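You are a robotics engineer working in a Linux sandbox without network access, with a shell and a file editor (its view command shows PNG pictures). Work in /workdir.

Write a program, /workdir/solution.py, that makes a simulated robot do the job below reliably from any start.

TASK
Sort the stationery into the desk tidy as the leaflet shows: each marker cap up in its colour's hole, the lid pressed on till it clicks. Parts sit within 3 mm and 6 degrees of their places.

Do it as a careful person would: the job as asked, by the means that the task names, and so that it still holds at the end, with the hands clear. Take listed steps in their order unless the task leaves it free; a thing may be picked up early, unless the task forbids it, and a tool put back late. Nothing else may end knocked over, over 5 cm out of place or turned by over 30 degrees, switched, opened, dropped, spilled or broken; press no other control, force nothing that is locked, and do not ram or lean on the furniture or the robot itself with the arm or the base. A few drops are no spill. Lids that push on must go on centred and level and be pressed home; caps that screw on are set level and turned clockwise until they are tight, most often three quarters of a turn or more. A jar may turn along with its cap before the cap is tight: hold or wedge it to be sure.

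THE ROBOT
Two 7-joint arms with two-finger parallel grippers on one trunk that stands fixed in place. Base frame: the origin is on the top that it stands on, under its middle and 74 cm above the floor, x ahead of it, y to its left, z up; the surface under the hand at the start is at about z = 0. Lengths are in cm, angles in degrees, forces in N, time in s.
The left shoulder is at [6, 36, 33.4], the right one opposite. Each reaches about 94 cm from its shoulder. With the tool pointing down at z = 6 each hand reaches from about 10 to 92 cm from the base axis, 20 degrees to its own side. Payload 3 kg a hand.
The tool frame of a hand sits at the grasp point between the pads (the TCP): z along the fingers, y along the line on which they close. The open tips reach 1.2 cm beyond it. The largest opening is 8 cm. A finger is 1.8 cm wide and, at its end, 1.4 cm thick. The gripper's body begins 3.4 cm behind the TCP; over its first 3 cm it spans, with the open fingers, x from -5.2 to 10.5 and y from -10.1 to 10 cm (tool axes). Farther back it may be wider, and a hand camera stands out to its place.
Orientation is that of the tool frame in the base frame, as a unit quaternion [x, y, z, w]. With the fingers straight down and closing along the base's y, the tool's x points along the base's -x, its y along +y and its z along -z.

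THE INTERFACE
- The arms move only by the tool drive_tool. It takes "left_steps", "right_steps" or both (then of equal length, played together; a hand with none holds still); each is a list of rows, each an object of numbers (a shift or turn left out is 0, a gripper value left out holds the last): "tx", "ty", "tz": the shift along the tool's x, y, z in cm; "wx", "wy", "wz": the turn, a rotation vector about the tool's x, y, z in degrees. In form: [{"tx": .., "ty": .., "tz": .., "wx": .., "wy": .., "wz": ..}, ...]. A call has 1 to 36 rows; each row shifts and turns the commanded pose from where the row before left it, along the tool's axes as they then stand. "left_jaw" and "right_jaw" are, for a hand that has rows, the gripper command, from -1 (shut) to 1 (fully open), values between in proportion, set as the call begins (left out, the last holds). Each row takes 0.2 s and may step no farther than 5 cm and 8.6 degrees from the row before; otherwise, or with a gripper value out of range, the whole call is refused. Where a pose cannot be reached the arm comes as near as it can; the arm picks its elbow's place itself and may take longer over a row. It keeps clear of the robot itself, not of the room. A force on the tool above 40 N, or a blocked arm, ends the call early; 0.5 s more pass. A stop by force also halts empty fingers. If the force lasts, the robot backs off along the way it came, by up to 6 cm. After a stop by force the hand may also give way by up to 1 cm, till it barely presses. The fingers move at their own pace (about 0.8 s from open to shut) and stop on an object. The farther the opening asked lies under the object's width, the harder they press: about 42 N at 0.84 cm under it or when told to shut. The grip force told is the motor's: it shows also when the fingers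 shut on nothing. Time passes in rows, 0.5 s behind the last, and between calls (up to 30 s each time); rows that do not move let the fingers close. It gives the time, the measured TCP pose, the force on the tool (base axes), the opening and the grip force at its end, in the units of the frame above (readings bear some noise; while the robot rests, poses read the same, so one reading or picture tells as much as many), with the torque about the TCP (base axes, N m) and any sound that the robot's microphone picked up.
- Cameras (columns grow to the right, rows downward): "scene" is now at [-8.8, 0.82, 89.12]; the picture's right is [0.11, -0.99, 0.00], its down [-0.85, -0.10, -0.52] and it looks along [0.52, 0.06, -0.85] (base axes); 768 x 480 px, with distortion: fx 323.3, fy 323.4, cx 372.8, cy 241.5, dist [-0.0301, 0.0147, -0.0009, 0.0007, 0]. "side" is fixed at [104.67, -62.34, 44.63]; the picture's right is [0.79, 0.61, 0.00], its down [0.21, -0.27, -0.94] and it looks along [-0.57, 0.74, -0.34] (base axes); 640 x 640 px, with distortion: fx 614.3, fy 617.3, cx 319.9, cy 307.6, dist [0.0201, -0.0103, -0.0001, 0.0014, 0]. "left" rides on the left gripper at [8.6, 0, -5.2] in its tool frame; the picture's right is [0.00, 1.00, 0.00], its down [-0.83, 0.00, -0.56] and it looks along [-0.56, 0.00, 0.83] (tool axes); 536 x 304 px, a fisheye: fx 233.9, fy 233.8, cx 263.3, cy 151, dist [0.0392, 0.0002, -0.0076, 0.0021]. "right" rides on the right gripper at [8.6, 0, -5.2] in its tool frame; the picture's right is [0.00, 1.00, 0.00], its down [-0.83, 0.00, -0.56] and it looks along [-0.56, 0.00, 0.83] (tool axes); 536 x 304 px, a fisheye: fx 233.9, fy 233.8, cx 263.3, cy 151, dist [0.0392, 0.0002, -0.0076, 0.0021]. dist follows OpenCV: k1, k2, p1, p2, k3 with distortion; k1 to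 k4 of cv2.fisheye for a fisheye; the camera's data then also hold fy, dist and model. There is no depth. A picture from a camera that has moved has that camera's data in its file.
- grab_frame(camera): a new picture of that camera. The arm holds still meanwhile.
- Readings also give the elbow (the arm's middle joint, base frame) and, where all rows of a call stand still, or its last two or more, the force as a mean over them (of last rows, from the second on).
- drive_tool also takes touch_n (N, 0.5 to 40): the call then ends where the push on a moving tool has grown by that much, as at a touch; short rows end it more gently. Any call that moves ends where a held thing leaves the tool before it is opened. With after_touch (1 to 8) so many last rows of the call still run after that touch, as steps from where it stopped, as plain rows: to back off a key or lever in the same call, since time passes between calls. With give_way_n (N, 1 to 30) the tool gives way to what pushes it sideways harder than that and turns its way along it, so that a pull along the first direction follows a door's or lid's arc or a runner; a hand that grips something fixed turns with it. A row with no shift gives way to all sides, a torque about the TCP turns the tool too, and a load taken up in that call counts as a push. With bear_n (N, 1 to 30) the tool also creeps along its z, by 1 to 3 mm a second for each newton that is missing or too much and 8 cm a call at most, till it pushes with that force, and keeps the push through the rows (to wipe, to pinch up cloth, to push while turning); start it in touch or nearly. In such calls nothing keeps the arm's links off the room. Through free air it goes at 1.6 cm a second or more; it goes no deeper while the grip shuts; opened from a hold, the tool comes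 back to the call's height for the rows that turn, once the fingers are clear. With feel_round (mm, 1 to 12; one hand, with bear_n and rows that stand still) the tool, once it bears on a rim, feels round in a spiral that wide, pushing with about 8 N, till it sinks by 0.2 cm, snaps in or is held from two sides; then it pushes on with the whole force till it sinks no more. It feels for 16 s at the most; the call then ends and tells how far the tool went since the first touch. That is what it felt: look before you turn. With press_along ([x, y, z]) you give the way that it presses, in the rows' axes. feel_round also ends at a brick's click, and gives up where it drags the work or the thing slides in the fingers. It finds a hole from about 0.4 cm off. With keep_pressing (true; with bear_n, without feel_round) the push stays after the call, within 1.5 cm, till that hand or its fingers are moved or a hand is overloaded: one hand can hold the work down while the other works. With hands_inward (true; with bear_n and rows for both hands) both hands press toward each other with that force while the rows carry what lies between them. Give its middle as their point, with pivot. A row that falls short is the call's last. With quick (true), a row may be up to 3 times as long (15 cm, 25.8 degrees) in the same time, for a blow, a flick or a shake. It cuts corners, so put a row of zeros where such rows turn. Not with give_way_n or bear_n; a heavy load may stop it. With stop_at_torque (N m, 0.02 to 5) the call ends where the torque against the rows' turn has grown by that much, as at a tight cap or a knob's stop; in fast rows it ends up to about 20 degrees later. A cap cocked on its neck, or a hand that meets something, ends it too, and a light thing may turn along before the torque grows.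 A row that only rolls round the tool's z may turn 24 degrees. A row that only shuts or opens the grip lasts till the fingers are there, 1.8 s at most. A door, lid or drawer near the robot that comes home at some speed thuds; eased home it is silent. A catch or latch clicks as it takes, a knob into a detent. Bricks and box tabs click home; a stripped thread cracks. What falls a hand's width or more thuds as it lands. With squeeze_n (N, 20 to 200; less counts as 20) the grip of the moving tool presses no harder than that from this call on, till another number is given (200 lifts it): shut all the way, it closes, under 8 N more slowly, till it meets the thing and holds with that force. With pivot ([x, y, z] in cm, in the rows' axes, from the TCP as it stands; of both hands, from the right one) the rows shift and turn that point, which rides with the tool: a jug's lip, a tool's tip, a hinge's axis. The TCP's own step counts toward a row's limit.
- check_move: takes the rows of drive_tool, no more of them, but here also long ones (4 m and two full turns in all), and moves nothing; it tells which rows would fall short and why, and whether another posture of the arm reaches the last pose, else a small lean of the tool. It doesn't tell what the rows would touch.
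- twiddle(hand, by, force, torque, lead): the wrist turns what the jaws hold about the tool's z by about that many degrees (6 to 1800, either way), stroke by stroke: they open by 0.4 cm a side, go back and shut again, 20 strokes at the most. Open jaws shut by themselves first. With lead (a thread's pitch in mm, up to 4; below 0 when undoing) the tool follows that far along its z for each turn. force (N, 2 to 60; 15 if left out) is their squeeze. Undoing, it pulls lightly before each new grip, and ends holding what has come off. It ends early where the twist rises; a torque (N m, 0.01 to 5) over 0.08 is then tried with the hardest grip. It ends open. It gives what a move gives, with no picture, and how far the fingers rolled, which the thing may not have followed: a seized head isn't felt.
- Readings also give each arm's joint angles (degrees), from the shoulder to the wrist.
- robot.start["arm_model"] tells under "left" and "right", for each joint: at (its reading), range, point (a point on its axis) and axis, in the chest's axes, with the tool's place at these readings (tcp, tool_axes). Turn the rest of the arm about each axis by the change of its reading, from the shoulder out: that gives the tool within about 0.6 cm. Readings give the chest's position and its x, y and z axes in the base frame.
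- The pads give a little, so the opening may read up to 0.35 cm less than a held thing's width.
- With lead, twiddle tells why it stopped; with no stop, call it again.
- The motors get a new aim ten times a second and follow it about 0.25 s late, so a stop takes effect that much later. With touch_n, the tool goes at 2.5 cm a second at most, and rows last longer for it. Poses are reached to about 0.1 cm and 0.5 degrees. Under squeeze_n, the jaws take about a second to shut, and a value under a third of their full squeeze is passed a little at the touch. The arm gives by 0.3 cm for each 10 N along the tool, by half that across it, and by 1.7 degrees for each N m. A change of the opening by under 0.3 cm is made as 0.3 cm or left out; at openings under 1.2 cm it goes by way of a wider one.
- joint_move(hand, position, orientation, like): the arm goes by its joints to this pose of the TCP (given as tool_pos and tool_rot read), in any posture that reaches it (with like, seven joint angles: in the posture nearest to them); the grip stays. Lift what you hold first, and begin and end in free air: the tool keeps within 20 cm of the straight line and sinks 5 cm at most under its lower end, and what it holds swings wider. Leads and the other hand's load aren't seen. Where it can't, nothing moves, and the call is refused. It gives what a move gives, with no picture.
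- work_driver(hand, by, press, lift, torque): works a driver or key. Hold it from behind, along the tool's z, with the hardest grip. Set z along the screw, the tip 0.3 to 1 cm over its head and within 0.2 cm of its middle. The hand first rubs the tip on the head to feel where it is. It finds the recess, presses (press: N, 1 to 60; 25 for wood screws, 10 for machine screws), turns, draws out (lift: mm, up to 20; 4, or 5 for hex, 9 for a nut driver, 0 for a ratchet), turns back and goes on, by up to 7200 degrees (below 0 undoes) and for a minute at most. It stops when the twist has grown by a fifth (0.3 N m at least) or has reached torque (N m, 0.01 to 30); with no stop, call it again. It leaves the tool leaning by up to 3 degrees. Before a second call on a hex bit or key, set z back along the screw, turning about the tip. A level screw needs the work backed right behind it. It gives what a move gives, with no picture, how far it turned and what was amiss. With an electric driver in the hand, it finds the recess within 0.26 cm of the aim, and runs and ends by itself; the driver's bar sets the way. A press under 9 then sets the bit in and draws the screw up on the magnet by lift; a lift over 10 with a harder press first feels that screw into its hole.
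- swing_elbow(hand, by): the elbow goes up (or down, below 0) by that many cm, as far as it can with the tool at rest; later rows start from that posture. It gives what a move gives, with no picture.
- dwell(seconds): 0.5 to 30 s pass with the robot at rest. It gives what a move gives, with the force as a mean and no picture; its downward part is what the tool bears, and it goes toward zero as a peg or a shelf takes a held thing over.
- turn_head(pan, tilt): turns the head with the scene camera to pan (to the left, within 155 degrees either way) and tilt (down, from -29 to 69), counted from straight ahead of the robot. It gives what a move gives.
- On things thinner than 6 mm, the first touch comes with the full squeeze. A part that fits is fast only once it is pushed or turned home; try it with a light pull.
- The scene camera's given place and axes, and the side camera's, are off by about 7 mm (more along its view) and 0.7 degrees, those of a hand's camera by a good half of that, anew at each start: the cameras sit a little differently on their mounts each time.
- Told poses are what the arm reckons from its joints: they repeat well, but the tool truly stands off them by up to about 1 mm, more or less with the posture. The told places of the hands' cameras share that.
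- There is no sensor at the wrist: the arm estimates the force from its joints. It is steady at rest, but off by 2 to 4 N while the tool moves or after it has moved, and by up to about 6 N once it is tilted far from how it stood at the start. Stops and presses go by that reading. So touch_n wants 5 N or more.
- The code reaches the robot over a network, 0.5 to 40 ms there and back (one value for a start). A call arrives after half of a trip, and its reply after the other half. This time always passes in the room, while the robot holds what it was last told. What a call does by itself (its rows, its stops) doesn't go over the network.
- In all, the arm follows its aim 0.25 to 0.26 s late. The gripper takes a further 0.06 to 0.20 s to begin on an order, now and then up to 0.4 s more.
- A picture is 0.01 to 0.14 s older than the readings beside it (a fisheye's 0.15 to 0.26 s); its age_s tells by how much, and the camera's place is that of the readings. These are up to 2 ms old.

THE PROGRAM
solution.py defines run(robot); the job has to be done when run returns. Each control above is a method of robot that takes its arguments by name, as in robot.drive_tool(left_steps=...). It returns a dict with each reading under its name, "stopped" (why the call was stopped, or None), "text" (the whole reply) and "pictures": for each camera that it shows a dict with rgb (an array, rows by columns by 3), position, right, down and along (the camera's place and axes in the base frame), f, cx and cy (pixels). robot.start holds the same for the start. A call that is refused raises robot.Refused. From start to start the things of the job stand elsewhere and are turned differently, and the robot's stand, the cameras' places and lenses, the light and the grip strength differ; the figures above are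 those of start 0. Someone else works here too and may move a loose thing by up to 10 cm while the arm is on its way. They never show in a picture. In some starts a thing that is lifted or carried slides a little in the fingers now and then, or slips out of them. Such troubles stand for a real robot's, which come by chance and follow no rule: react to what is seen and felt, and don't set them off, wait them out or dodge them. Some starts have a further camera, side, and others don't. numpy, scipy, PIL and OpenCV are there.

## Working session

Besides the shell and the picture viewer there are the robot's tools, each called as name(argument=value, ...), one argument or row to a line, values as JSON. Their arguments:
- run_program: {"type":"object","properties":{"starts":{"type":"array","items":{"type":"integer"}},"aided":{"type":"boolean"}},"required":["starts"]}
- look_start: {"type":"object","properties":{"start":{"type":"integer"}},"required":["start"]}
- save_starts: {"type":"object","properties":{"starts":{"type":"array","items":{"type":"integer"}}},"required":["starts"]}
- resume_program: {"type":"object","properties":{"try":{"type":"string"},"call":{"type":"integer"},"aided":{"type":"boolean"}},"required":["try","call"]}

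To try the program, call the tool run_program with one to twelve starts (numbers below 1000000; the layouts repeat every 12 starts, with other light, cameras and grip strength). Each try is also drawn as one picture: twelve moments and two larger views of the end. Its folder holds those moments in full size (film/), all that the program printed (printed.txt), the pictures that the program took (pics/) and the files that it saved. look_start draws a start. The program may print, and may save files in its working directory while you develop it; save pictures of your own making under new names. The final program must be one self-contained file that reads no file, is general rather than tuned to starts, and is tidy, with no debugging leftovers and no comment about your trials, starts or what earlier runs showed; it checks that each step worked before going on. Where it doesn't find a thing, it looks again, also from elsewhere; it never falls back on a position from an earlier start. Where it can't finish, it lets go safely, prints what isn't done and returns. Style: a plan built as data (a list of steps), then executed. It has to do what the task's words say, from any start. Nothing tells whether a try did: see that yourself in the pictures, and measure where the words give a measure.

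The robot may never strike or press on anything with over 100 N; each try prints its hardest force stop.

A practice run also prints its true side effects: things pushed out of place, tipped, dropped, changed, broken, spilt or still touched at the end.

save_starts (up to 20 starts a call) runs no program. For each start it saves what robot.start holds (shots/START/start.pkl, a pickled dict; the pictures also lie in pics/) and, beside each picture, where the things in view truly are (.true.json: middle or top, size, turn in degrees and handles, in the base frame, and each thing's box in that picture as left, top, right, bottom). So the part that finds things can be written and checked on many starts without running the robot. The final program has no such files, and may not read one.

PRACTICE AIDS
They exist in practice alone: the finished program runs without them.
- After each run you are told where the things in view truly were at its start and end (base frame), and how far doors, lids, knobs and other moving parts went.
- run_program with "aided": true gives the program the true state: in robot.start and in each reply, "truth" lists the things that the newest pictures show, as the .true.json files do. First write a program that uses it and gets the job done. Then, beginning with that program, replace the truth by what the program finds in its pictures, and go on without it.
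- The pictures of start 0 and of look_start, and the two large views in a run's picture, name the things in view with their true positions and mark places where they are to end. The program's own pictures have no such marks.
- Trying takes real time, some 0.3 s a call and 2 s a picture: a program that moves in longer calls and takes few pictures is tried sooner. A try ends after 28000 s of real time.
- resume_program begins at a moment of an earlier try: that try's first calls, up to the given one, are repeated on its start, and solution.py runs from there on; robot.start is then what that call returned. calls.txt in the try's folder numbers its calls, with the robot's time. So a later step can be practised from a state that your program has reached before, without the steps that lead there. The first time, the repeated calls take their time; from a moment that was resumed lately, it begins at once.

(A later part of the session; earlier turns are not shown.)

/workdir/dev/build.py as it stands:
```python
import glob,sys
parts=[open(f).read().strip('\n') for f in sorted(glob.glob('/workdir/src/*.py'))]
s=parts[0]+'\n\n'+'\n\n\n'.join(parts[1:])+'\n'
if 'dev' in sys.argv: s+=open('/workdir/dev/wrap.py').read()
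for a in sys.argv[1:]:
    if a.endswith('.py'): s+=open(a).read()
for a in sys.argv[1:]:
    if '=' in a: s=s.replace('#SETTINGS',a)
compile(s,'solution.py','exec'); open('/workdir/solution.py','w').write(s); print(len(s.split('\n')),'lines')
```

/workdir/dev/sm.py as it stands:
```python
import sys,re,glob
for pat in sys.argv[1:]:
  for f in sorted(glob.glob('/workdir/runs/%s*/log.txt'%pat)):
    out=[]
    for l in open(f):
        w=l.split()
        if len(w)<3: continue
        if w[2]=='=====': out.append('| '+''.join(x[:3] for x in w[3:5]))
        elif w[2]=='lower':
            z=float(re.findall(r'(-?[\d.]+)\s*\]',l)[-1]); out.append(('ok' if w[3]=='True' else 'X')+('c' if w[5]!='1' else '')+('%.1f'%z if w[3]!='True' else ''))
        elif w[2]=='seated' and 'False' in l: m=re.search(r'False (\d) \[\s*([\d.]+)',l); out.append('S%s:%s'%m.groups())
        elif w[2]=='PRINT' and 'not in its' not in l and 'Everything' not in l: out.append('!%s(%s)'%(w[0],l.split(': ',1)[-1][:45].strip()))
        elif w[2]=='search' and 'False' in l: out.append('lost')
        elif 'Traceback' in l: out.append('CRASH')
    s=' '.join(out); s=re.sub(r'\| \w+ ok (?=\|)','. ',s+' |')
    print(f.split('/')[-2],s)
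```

```bash
cd /workdir && python3 dev/build.py; python3 dev/sm.py 034 | cut -c1-420; grep mount runs/034_start235/log.txt; awk '/===== green marker/,/===== blue/' runs/034_start235/log.txt | grep -v "travel\|jaws" | cut -c1-210; awk '/===== pink clip/,/===== green clip/' runs/034_start235/log.txt | grep -v "travel\|jaws" | cut -c1-210 | head -20; awk '/===== pot/,/===== grid/' runs/034_start245/log.txt | grep -v "travel\|found" | cut -c1-210 | head -24
```

```text
1875 lines
034_start235 | pot okc . | gremar X9.0 X8.6 !217(the green marker doesn't sit in the hand as i) X9.0 X8.4 !292(the green marker doesn't sit in the hand as i) ok . | redmar X9.1 ok . | cas Xc0.4 okc . . . . | pincli !856(stopped in row 13 (right hand): the held thin) !883(there is no way to take the pink clip to its) !897(there is no way to take the pink clip to its) !911(there is no way to take the pink clip to its) 
034_start243 | pot okc . . . . . | cas okc . . . . . . . |
034_start244 | pot okc . . . . . | cas okc | firdiv !507(stopped in row 16 (right hand): the held thin) ok . . . | pincli ok S3:0.21 | grecli ok S3:0.21 . |
034_start245 | pot !79(the fingers didn't get hold of the pot) Xc0.5 Xc0.5 okc . . . . . | cas okc . . | firmem ok S3:0.18 | secmem !737(stopped in row 4 (left hand): the held thing) ok . | grecli ok S3:0.29 . |
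034_start246 | pot okc . . . . . | cas okc . . . | secmem ok S3:0.19 . . . |
034_start248 | pot okc . . . . . | cas okc . . . . . . . |
034_start249 | pot okc . . . . . | cas okc . | secdiv !501(stopped in row 3 (right hand): the held thing) ok | firmem !601(stopped in row 5 (left hand): the held thing) lost ok . . . | lid !885(the lid doesn't sit in the hand as it should) X0.7 ok |
034_start250 | pot okc . . . . . | cas okc . . . | secmem !608(stopped in row 4 (left hand): the held thing) ok . . . |
034_start251 | pot okc . . . . . | cas okc . . . . . . . |
034_start252 | pot okc . . . . . | cas okc . . . . . . . |
034_start253 | pot okc . . . . . | cas okc . . . . | pincli ok S3:0.17 . . |
034_start254 | pot okc . | gremar X8.2 ok . . | blamar X8.8 ok | cas okc . . . . . . . |
  63   91.1 mount left [-0.05  0.02  0.48  0.08  0.34  0.04]
  63   91.1 mount right [0.15 0.02 1.49 0.1  0.07 0.29]
 158  273.4 ===== green marker
 158  273.4  choose green marker left 0 [ 0.   -0.4  11.35] 1.65 tilt 0 [ 23.  36.   3. 119.  -4.  25.  22.]
 163  286.7   search green marker True [69.33  9.24  1.75] y82.8 l90.0 [(1.46, 0.92), (1.41, 0.92), (0.92, 0.56), (0.88, 0.53)] TRUE d[ 0.04 -0.01  0.05] dy-0.2 tilt90
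 163  286.7  approach [69.33  9.24  1.75] y82.8 l90.0 [0. 0. 0. 0. 0. 0.] TRUE d[ 0.04 -0.01  0.05] dy-0.2 tilt90
 170  297.0    stop touch [] [58.03, 10.68, 2.15] [0.5, 0.6, 2.2] 3.19 
 178  311.3   line_up grip [-0.19  0.12  0.26 -0.49  0.1  -0.02] [ 0.84  0.58 30.  ] TRUE d[ 0.03 -0.24 -0.08] dy-0.5 tilt26 | parent [  0.89   0.92 207.  ] TRUE d[ 0.09 -0.02 -0.08] dy-0.3 tilt0 drift [-0.04  
 184  318.6   line_up grip [ 0.05  0.06  0.18 -0.5   0.2  -0.4 ] [ 0.53  0.24 27.  ] TRUE d[ 0.04 -0.31  0.04] dy-0.1 tilt4 | parent [0.95 0.6  7.  ] TRUE d[ 0.09 -0.02 -0.08] dy-0.3 tilt0 drift [-0.04  0.09  0
 186  323.7    stop touch [] [45.67, 24.95, 22.61] [-0.8, -2.0, 3.3] 1.61 
 186  323.7   lower False entry 1 height 0.00 [ 0.07 -0.02  9.03]
 191  329.5   line_up grip [-0.57  0.08  0.56 -0.76 -3.05 -0.43] [ 0.79  0.6  29.  ] TRUE d[-0.05 -0.49 -0.43] dy-0.4 tilt26 | parent [  0.9    0.93 207.  ] TRUE d[ 0.09 -0.02 -0.08] dy-0.3 tilt0 drift [-0.07  
 197  336.7   line_up grip [-0.31  0.08  0.34 -0.7   0.05 -0.2 ] [ 0.82  0.2  28.  ] TRUE d[ 0.07 -0.12 -0.32] dy-0.3 tilt7 | parent [0. 0. 0.] TRUE d[ 0.09 -0.02 -0.08] dy-0.3 tilt0 drift [-0.07  0.05  0.07 -0
 199  342.1    stop touch [] [45.5, 24.73, 22.57] [-2.7, -2.8, 2.8] 1.61 
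 199  342.1   lower False entry 1 height 0.00 [-0.02 -0.06  8.59]
 204  348.1   line_up grip [-0.09  0.08  0.24 -0.73  0.08 -0.28] [ 0.73  0.6  28.  ] TRUE d[ 0.05 -0.24 -0.03] dy-0.1 tilt26 | parent [  0.92   0.93 207.  ] TRUE d[ 0.09 -0.02 -0.08] dy-0.3 tilt0 drift [-0.06  
 214  367.9    stop touch [] [58.03, 10.66, 2.25] [-0.8, 1.2, 2.5] 1.61 
 217  372.7 PRINT green marker: the green marker doesn't sit in the hand as it should
 232  393.6  choose green marker left 0 [ 0.   -0.4  11.35] 1.65 tilt 1 [ 23.  36.   3. 119.  -5.  25.  22.]
 237  407.1   search green marker True [69.31  9.17  1.87] y82.3 l90.5 [(1.48, 0.92), (1.43, 0.92), (0.93, 0.56), (0.87, 0.52)] TRUE d[ 0.03 -0.03  0.1 ] dy-0.7 tilt90
 237  407.1  approach [69.31  9.17  1.87] y82.3 l90.5 [0. 0. 0. 0. 0. 0.] TRUE d[ 0.03 -0.03  0.1 ] dy-0.7 tilt90
 244  417.5    stop touch [] [58.09, 10.63, 2.17] [-0.6, 0.1, 2.2] 3.19 
 252  431.9   line_up grip [ 0.04  0.09  0.24 -1.03  0.16 -0.24] [ 0.59  0.61 28.  ] TRUE d[ 0.05 -0.31  0.11] dy-1.3 tilt25 | parent [  0.87   0.92 207.  ] TRUE d[ 0.09 -0.02 -0.08] dy-0.3 tilt0 drift [-0.03  
 258  439.2   line_up grip [ 0.03  0.09  0.24 -1.03  0.07 -0.21] [ 0.57  0.21 28.  ] TRUE d[ 0.08 -0.33 -0.03] dy-1.1 tilt5 | parent [0.99 0.8  7.  ] TRUE d[ 0.09 -0.02 -0.08] dy-0.3 tilt0 drift [-0.03  0.08  0
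 263  447.8    stop touch [] [45.57, 24.83, 22.56] [-0.9, -1.6, 3.3] 1.61 
 263  447.8   lower False entry 1 height 0.00 [ 0.01 -0.08  8.97]
 268  453.6   line_up grip [-0.21  0.12  0.3  -0.56  0.09 -0.02] [ 0.79  0.58 30.  ] TRUE d[ 0.1  -0.3  -0.16] dy-0.3 tilt25 | parent [  0.91   0.92 207.  ] TRUE d[ 0.09 -0.02 -0.08] dy-0.3 tilt0 drift [-0.04  
 274  460.9   line_up grip [-0.5   0.08  0.49 -0.9  -1.16 -0.4 ] [ 0.81  0.21 30.  ] TRUE d[ 0.03 -0.18 -0.52] dy-0.6 tilt5 | parent [0.96 0.8  9.  ] TRUE d[ 0.09 -0.02 -0.08] dy-0.3 tilt0 drift [-0.04  0.06  0
 280  470.9    stop touch [] [45.46, 24.56, 22.49] [-1.5, -2.8, 3.1] 1.61 
 280  470.9   lower False entry 1 height 0.00 [-0.06 -0.08  8.36]
 289  489.1    stop touch [] [58.14, 10.75, 2.28] [0.5, 0.6, 4.3] 1.61 
 292  493.9 PRINT green marker: the green marker doesn't sit in the hand as it should
 307  514.9  choose green marker left 0 [ 0.   -0.4  11.35] 1.65 tilt 1 [ 23.  36.   3. 119.  -5.  24.  22.]
 312  528.4   search green marker True [69.29  9.18  1.93] y82.0 l90.8 [(1.44, 0.88), (1.38, 0.87), (0.92, 0.55), (0.86, 0.52)] TRUE d[-0.09  0.02  0.14] dy-0.0 tilt90
 312  528.4  approach [69.29  9.18  1.93] y82.0 l90.8 [0. 0. 0. 0. 0. 0.] TRUE d[-0.09  0.02  0.14] dy-0.0 tilt90
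 314  533.3    stop touch [] [58.05, 10.73, 2.16] [-1.1, 1.3, 2.3] 3.19 
 322  547.5   line_up grip [ 0.01  0.09  0.02 -0.77  0.03 -0.08] [ 0.91  0.57 27.  ] TRUE d[ 0.1  -0.06  0.08] dy-1.0 tilt29 | parent [  0.89   0.93 207.  ] TRUE d[ 0.09 -0.02 -0.08] dy-0.3 tilt0 drift [-0.08  
 328  554.8   line_up grip [-0.01  0.1   0.04 -1.16  0.01 -0.12] [ 0.89  0.21 27.  ] TRUE d[ 0.14 -0.17  0.07] dy-1.1 tilt0 | parent [0.9 0.8 4. ] TRUE d[ 0.09 -0.02 -0.08] dy-0.3 tilt0 drift [-0.08  0.09  0.03
 335  570.6    stop touch [] [45.51, 25.09, 13.73] [-2.0, -2.4, 3.2] 1.61 
 335  570.6   lower True entry 1 height 0.00 [-0.04 -0.03  0.09]
 351  595.2  seated green marker True 3 [0.18 0.01] [-0.07  0.06  0.   -0.01  0.    0.05] [ 0.74  0.93 97.  ] TRUE d[ 0.19 -0.16 -0.12] dy-1.1 tilt0
 351  595.2 ===== blue marker
 839 1459.6 ===== pink clip
 839 1459.6  choose pink clip right 3 [0.  0.  1.2] 7.0 tilt 0 [ 20.  43.   3. 105.  -4.  32.  46.]
 843 1471.3   search pink clip True [ 64.98 -11.31   0.9 ] y159.0 l0.0 [(1.33, 0.81), (1.28, 0.81), (0.87, 0.48), (0.54, 0.24)] TRUE d[-0.02 -0.01 -0.  ] dy-1.0 tilt5
 843 1471.3  approach [ 64.98 -11.31   0.9 ] y159.0 l0.0 [0. 0. 0. 0. 0. 0.] TRUE d[-0.02 -0.01 -0.  ] dy-1.0 tilt5
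 850 1481.5    stop touch [] [65.08, -11.27, 2.13] [1.5, -0.1, 0.6] 8.01 
 856 1491.8    stop stopped in row 13 (right hand): the held thing left the tool; the commanded pose is now the measured one ['heard: thud'] [51.48, 11.26, 13.27] [-0.7, -0.5, 0.2] 5.48 [40.1, 32.8, 6.7, 102.8,
 856 1491.8 PRINT pink clip: stopped in row 13 (right hand): the held thing left the tool; the commanded pose is now the measured one
 871 1513.8   hunt pink clip [(array([54.9,  7.6,  1.8]), 1), (array([51.4, 10.5,  1.5]), 6), (array([51.9, 10. ,  3.6]), 49)] [(1.41, 0.91)]
 883 1557.1   confirm pink clip True [54.87  7.57  0.9 ] y-129.6 l0.0 TRUE d[-0.03 -0.03  0.  ] dy1.4 tilt5
 883 1557.1 PRINT pink clip: there is no way to take the pink clip to its place
 897 1581.4 PRINT pink clip: there is no way to take the pink clip to its place
 911 1606.2 PRINT pink clip: there is no way to take the pink clip to its place
 925 1630.9 ===== green clip
 967 1710.8 ===== pink clip
 967 1710.8 PRINT pink clip: there is no way to take the pink clip to its place
 981 1735.3 PRINT pink clip: there is no way to take the pink clip to its place
 984 1744.1 PRINT Not done: pink clip, lid
 984 1744.1 Traceback (most recent call last):
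  File "solution.py", line 1820, in do
    hand, tool = self.approach(step)
   0    0.0 ===== pot
  63   90.2 mount left [ 0.39  0.12 -0.11  0.04 -0.05  0.1 ]
  63   90.2 mount right [-0.1  -0.25 -0.55  0.09  0.32 -0.17]
  63   90.2  choose pot right 4 [3.63 0.   8.  ] 0.3 tilt 0 [ 20.  14.   9. 144.  -6.  22. -64.]
  67  128.9    jaws 2.6 2.6 [ 46.02 -12.8   15.83]
  68  128.9   search pot True [ 42.48 -13.16   0.9 ] y8.4 l0.0 [(1.47, 0.83), (1.42, 0.83), (1.13, 0.68), (0.94, 0.52)] TRUE d[-0.02  0.04 -0.  ] dy0.4 tilt0
  68  128.9  approach [ 42.48 -13.16   0.9 ] y8.4 l0.0 [0. 0. 0. 0. 0. 0.] TRUE d[-0.02  0.04 -0.  ] dy0.4 tilt0
  75  137.4    stop touch [] [46.08, -12.59, 11.12] [0.6, -0.8, 0.1] 2.6 
  77  140.0    jaws 2.6 2.6 [ 46.07 -12.61  11.24]
  79  142.8 PRINT pot: the fingers didn't get hold of the pot
  85  155.4    jaws 8 7.95 [ 43.45 -13.16  17.36]
  94  166.5   hunt pot [(array([ 40.8, -15.7,   5.5]), 0)] [(1.58, 0.97)]
  94  166.5   hunt first divider [(array([ 48. , -26.6,   3.5]), 2), (array([ 47.8, -21.1,   1.9]), 4), (array([ 48.1, -22.4,   4.3]), 25)] [(0.89, 0.59)]
  94  166.5  choose pot left 5 [3.63 0.   8.  ] 0.3 tilt 0 [ 42.  36.  12. 106. -11.  39. -22.]
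 101  217.4    jaws 2.6 2.6 [ 44.29 -15.18  15.98]
 102  217.4   search pot True [ 40.91 -15.86   0.97] y8.6 l0.1 [(1.47, 0.9), (1.42, 0.9), (1.01, 0.65), (0.86, 0.5)] TRUE d[ 0.11 -0.15  0.07] dy0.6 tilt0
 102  217.4  approach [ 40.91 -15.86   0.97] y8.6 l0.1 [0. 0. 0. 0. 0. 0.] TRUE d[ 0.11 -0.15  0.07] dy0.6 tilt0
 107  227.5    jaws 0 0.3 [ 44.47 -15.36   8.96]
 113  234.3   line_up grip [ 0.01  0.02 -0.09 -0.32 -0.1  -0.12] [  0.78   0.89 113.  ] TRUE d[ 0.08 -0.14  0.12] dy0.2 tilt0 | parent [ 0.97  0.92 83.  ] TRUE d[ 0.02 -0.08 -0.05] dy0.0 tilt0 drift [ 0.08 -0.0
 115  236.2   line_up grip [-0.11 -0.02  0.1   1.23 -0.13  0.12] [  0.79   0.84 112.  ] TRUE d[-0.01 -0.17  0.04] dy-0.5 tilt0 | parent [ 0.91  0.92 77.  ] TRUE d[ 0.02 -0.08 -0.05] dy0.0 tilt0 drift [ 0.07 -0.
 120  245.8    stop touch [] [50.42, 0.11, 10.47] [1.3, -2.8, 1.6] 0.3 
 120  245.8   lower False entry 5 height 0.00 [0.14 0.03 0.51]
 125  250.1   line_up grip [ 0.02  0.02 -0.13 -0.73 -0.46 -0.16] [  0.75   0.89 114.  ] TRUE d[ 0.15 -0.08  0.13] dy0.3 tilt1 | parent [ 0.94  0.93 64.  ] TRUE d[-0.18 -0.28 -0.05] dy-1.0 tilt0 drift [ 0.27  0.
 131  256.4   line_up grip [-0.16 -0.03  0.1   1.02 -0.5   0.17] [  0.77   0.81 112.  ] TRUE d[-0.04 -0.28  0.07] dy-0.0 tilt0 | parent [ 0.92  0.92 78.  ] TRUE d[-0.18 -0.28 -0.05] dy-1.0 tilt0 drift [ 0.26  0
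```

```bash
cd /workdir && ls src dev runs | head -150 && wc -l src/*.py && cat src/40_plan.py
```

```text
dev:
all7.sh
build.py
cal.pkl
cam.py
crops.py
dr.py
drop.py
drops.py
e1.py
e2.py
e3.py
explib.py
fake.py
fin.py
fin2.py
hb.py
leaf.py
leaf2.py
lg.sh
lib.py
lu.py
mkres.py
model.py
mont.py
mt.py
mt2.py
mt3.py
off.py
p1.py
p2.py
p3.py
p4.py
panel7.png
panel8.png
panel9.png
rectv.py
room120.pkl
room121.pkl
room122.pkl
room123.pkl
room124.pkl
room125.pkl
room126.pkl
room127.pkl
room128.pkl
room129.pkl
room130.pkl
room131.pkl
sm.py
st.py
sub.py
survey.pkl
survey.py
t1.py
t10.py
t11.py
t12.py
t13.py
t14.py
t15.py
t16.py
t17.py
t18.py
t19.py
t2.py
t20.py
t21.py
t22.py
t23.py
t24.py
t25.py
t26.py
t3.py
t30.py
t31.py
t32.py
t33.py
t34.py
t35.py
t4.py
t40.py
t41.py
t42.py
t43.py
t44.py
t45.py
t46.py
t47.py
t48.py
t49.py
t5.py
t50.py
t51.py
t6.py
t7.py
t8.py
t9.py
wrap.py

runs:
002_start5
003_start5
005_start3
006_start3
007_start3
008_start3
009_start120
009_start121
009_start122
009_start123
009_start124
009_start125
009_start126
009_start127
009_start128
009_start129
009_start130
009_start131
010_start132
010_start135
011_start132
011_start135
012_start133
012_start134
013_start133
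013_start134
014_start135
014_start136
015_start137
015_start138
015_start139
015_start140
015_start141
015_start147
016_start147
017_start137
017_start138
017_start139
017_start140
017_start141
017_start147
018_start144
018_start145
018_start146
018_start148
018_start154
018_start155
019_start154
019_start157
   16 src/00_head.py
  110 src/10_geometry.py
  287 src/20_shapes.py
  574 src/25_vision.py
   75 src/30_chain.py
  107 src/35_hand.py
  135 src/40_plan.py
  561 src/50_job.py
 1865 total
# ---------------------------------------------------------------- the plan


@dataclass(frozen=True, eq=False)
class Grasp:
    pose: np.ndarray     # of the tool, in the thing's frame
    width: float = 0.0   # of the thing between the pads; with none, the shut fingertips are laid on it to slide it
    wide: float = 0.0    # the opening on the way in
    loose: float = 0.0   # the opening that lets go
    cost: float = 0.0
    direct: bool = True  # whether the thing may be set in so, without going to the other hand


@dataclass(frozen=True, eq=False)
class Step:
    stage: int           # steps of one stage may be done in any order
    thing: str
    parent: str          # what it goes into
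    place: np.ndarray    # its pose in the parent's frame
    grasps: list
    entries: list        # the ways in that are tried in turn, each a list of poses in the frame of its place
    depth: float         # how far it has to be raised to be clear of what stands round its place
    fall: float = 0.0    # from how high it may be let go where the hand can't follow it down
    snug: bool = True    # whether its place holds it where it belongs once it is down
    press: bool = False  # whether it is pressed till it clicks
    wary: bool = False   # whether it is looked at from three sides before it is taken
    sights: tuple = (shift(z=-4),)  # from where, in the tool's frame, the hand sees the place past what it holds
    weights: tuple = (1, 1, 1)  # how much an error along each axis counts: less where walls hold it and hide its ends
    recheck: int = 0     # a stage whose things are looked at again after this one


def from_above(places, yaws, *widths, cost=0.0):
    """Grasps with the tool pointing down, best at the first place; at a yaw of 0 it closes along the thing's y."""
    return [Grasp(shift(*place) @ turn(Z, yaw) @ DOWN, *widths, cost=cost + (place is not places[0]))
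            for place in places for yaw in yaws]


def on_face(out, places, yaws):
    """The shut fingertips on the side of a thing that lies flat, to drag it."""
    return [Grasp(turn(Z, yaw) @ shift(out, *place) @ turn(Y, -90) @ turn(Z, roll), cost=2.0 * (place is not places[0]))
            for place in places for yaw in yaws for roll in QUARTERS]


def all_round(name, places, yaws, *widths, axis=Y, backs=(0, 0.5, 1), tilt=50):
    """Grasps for a fallen thing, from any side and closing along an axis; those up to a tilt from its top can set it in."""
    shape, grasps = SHAPES[name], []
    for place, angle, flip, back in itertools.product(places, np.arange(0, 360, 22.5), (0, 180), backs):
        pose = shift(*place) @ turning(Y, axis) @ turn(Y, angle) @ turn(Z, flip) @ shift(z=-back)
        way_in = (pose @ shift(z=-out) for out in (0, 0.3, 0.6, 2, 4))
        if all(apart((shape.boxes, shape.hull), hand_body(widths[1]), tool) > 0.15 for tool in way_in):
            cost = 15 + 1.5 * back + 0.2 * np.linalg.norm(place - shape.middle) + abs(np.sin(np.radians(2 * angle)))
            grasps += [Grasp(turn(Z, yaw) @ pose, *widths, cost, lean(pose @ DOWN) < tilt) for yaw in yaws]
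    return grasps


def straight(*offsets):
    """Ways in that go straight down, each this far beside the middle of the place."""
    return [[shift(*offset)] for offset in offsets]


def corner_first(half_x, half_y, depth, corners, beside=(0, 0)):
    """Ways in on which one corner dips in with room to spare and slides out to the walls; then the thing is levelled."""
    ways = []
    for a, b in corners:
        corner = shift(a * half_x, b * half_y)
        tilt = corner @ turn(Y, 20 * a / half_x) @ turn(X, -20 * b / half_y) @ inverse(corner)
        stops = [(-0.3, depth + 0.5, tilt), (-0.3, depth - 0.4, tilt), (0.17, depth - 0.4, tilt),
                 (0.17, depth - 0.4, shift()), (0.07, 0, shift())]
        ways.append([shift(*beside) @ shift(a * out, b * out, z) @ pose for out, z, pose in stops])
    return ways


def tail_first(*offsets):
    """Ways in for a marker that may hang askew: its tail goes in beside the middle, then the hole sets it upright."""
    return [[shift(*offset, 9.6), shift(*offset, 7.5), shift(z=6), shift()] for offset in offsets]


def either_side(y, z):
    return shift(0, y, z), shift(0, -y, z)


HALF, QUARTERS, SPINS = (0, 180), (0, 90, 180, 270), np.arange(0, 360, 22.5)
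POT = ([grasp for y in (3.63, -3.63) for grasp in from_above([(0, y, 8.0)], HALF, 0.3, 2.6, 1.6)]
       + [grasp for x in (3.63, -3.63) for grasp in from_above([(x, 0, 8.0)], (90, 270), 0.3, 2.6, 1.6)]
       + from_above([(0, 0, 8.0)], QUARTERS, 7.6, 8, 8, cost=4)
       + all_round("pot", [(x, 3.63, 8.3) for x in (0, 1, -1)], QUARTERS, 0.3, 2.6, 1.6)
       + all_round("pot", [(0, 0, 1), (2.7, 0, 3)], QUARTERS, 7.55, 8, 8, tilt=0))
GRID = (from_above([(0, 0, 3.95)], QUARTERS, 0.93, 3, 2.5) + all_round("grid", [(0, 0, 3.9)], (0, 90), 0.93, 3, 2.5)
        + all_round("grid", [(0, 0, 0.7), (2.4, 0, 0.7)], QUARTERS, 6.5, 7.8, 7.5, tilt=0))
MARKER = ([Grasp(turn(Z, spin) @ frame(np.transpose([Z, X, Y]), (0, -0.4, 11.35)), 1.65, 3.2, 2.2) for spin in SPINS]
          + from_above([(0, 0, 12.9)], SPINS[::2], 1.65, 2.4, 2.2, cost=4) + on_face(2.05, [(0, 6.75), (0, 3), (0, 10.5)], SPINS)
          + all_round("red marker", [(0, 0, 11.35), (0, 0, 12.6)], SPINS[:8], 1.65, 2.4, 2.2, backs=(0.4, 0.75), tilt=95)
          + all_round("red marker", [(0, 0, z) for z in (1, 3, 5, 7, 9)], SPINS[:8], 1.65, 2.4, 2.2, backs=(0.4, 0.75), tilt=0))
CASE = ([grasp for y in (4.475, -4.475) for grasp in from_above([(0, y, 3.5)], HALF, 0.28, 2.4, 1.4)]
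        + all_round("case", [(0, 4.475, 3.7)], HALF, 0.28, 2.4, 1.4)
        + all_round("case", [(0, 3.8, 2.3)], HALF, 4.6, 6, 5.6, axis=Z, tilt=0))
DIVIDER = (from_above([(0, 0, 3.5)], (90, 270), 0.2, 1.9, 1.3)
           + on_face(1.3, [(0, 1.95), (0, 0.8), (0, 3.1), (3, 1.95), (-3, 1.95)], HALF)
           + all_round("first divider", [(0, y, 3.3) for y in (0, 1.5, 2.8)], HALF, 0.2, 1.9, 1.3, axis=X, backs=(0.2, 0.6))
           + all_round("first divider", [(0, 3.3, 1.95)], HALF, 3.9, 5, 5, axis=Z, backs=(0.5, 1.05), tilt=0))
MEMO = (from_above([(0, 0, 2.05), (0, 1.8, 2.05), (0, -1.8, 2.05)], (90, 270), 5.05, 6.4, 6)
        + from_above([(0, 0, 2.05)], HALF, 7.55, 8, 8, cost=3) + from_above([(0, 0, 2.9)], QUARTERS)
        + all_round("first memo block", [(0, 0, 1), (0, 2.6, 1)], HALF, 5.05, 6, 6, axis=X, backs=(0.5, 1))
        + all_round("first memo block", [(1.8, 2, 0.85), (1.8, -2, 0.85)], HALF, 1.7, 3, 3, axis=Z, backs=[0], tilt=0))
CLIP = (from_above([(0, -2.5, 1.5)], (90, 270), 4.05, 5.4, 5) + from_above([(0, 0, 1.2)], HALF, 7.0, 8, 8, cost=3)
        + from_above([(0, 0.9, 1.75)], HALF)
        + all_round("pink clip", [(0, -2.5, 0.8)], [0], 4.05, 5, 5, axis=X, backs=(0.5, 0.9)))
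LID = from_above([(0, 0, 2.55)], HALF, 1.36, 3.2, 3) + all_round("lid", [(0, 0, 2.3)], [0], 1.36, 3.2, 3)

ROUND = straight((0, 0), (0, 0), (0, 0.2), (0, -0.2), (0.2, 0), (-0.2, 0), *(np.multiply(SIGNS, 0.2)))
INTO_HOLE = ROUND[:2] + tail_first((0, 0.35), (0, -0.35), (0.3, 0), (-0.3, 0), (0, 0.7), (0, -0.7))
BESIDE_SLOT = (0, 0), (0.12, 0), (-0.12, 0), (0, 0), (0, 0.4), (0, -0.4), (0.25, 0), (-0.25, 0)
INTO_SLOT = straight((0, 0)) + [way for count, beside in enumerate(BESIDE_SLOT)
                                for way in corner_first(1, 4.25, 4.2, [(0, (-1) ** count)], beside)]

PLAN = [
    Step(1, "pot", "base", shift(-11.8, 0, 1.0), POT, corner_first(3.75, 3.75, 0.8, SIGNS), depth=0.8),
    Step(2, "grid", "pot", shift(z=6.8), GRID, ROUND, depth=2.2, snug=False),
    *(Step(3, colour + " marker", "grid", shift(*HOLES[colour], -6.4), MARKER, INTO_HOLE, depth=13.6,
           sights=(shift(z=-10) @ turn(Y, -30),), recheck=3) for colour in ("green", "blue", "red", "black")),
    Step(4, "case", "base", shift(5.2, 0, 1.0), CASE, corner_first(10.2, 4.6, 0.8, SIGNS), depth=0.8, wary=True,
         sights=either_side(7, -4)),
    *(Step(5, name, "case", shift(x, 0, 0.4), DIVIDER, INTO_SLOT, depth=4.2, fall=2.8, wary=True, weights=(1, 0.3, 1))
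      for name, x in (("first divider", -3.76), ("second divider", 3.76))),
    Step(6, "first memo block", "case", shift(z=0.4), MEMO, ROUND, depth=4.2, fall=4.3, snug=False),
    Step(7, "second memo block", "case", shift(z=2.1), MEMO, ROUND, depth=2.5, fall=4.0, snug=False),
    Step(8, "pink clip", "case", shift(-6.9, 0, 0.4), CLIP, straight((0.1, -0.1), (0, 0)), depth=4.2, fall=4.8, snug=False),
    Step(8, "green clip", "case", shift(6.9, 0, 0.4), CLIP, ROUND, depth=4.2, fall=4.8, snug=False),
    Step(9, "lid", "case", shift(z=3.8), LID, ROUND, depth=0.8, press=True, sights=either_side(9, -4), recheck=3),
]

# Where each hand's camera looks at first: x, y from the middle of that hand's half, yaw, pitch, distance.
SURVEY = [(57, 15, 0, 30, 34), (57, 0, 0, 30, 34), (57, -13, 0, 24, 34), (52, -10, 60, 10, 26),
          (51, -6, -85, 28, 25), (36, -12, -170, 0, 30), (46, 6, -170, 0, 28)]
HALVES = {"left": 33.0, "right": -7.0}
```

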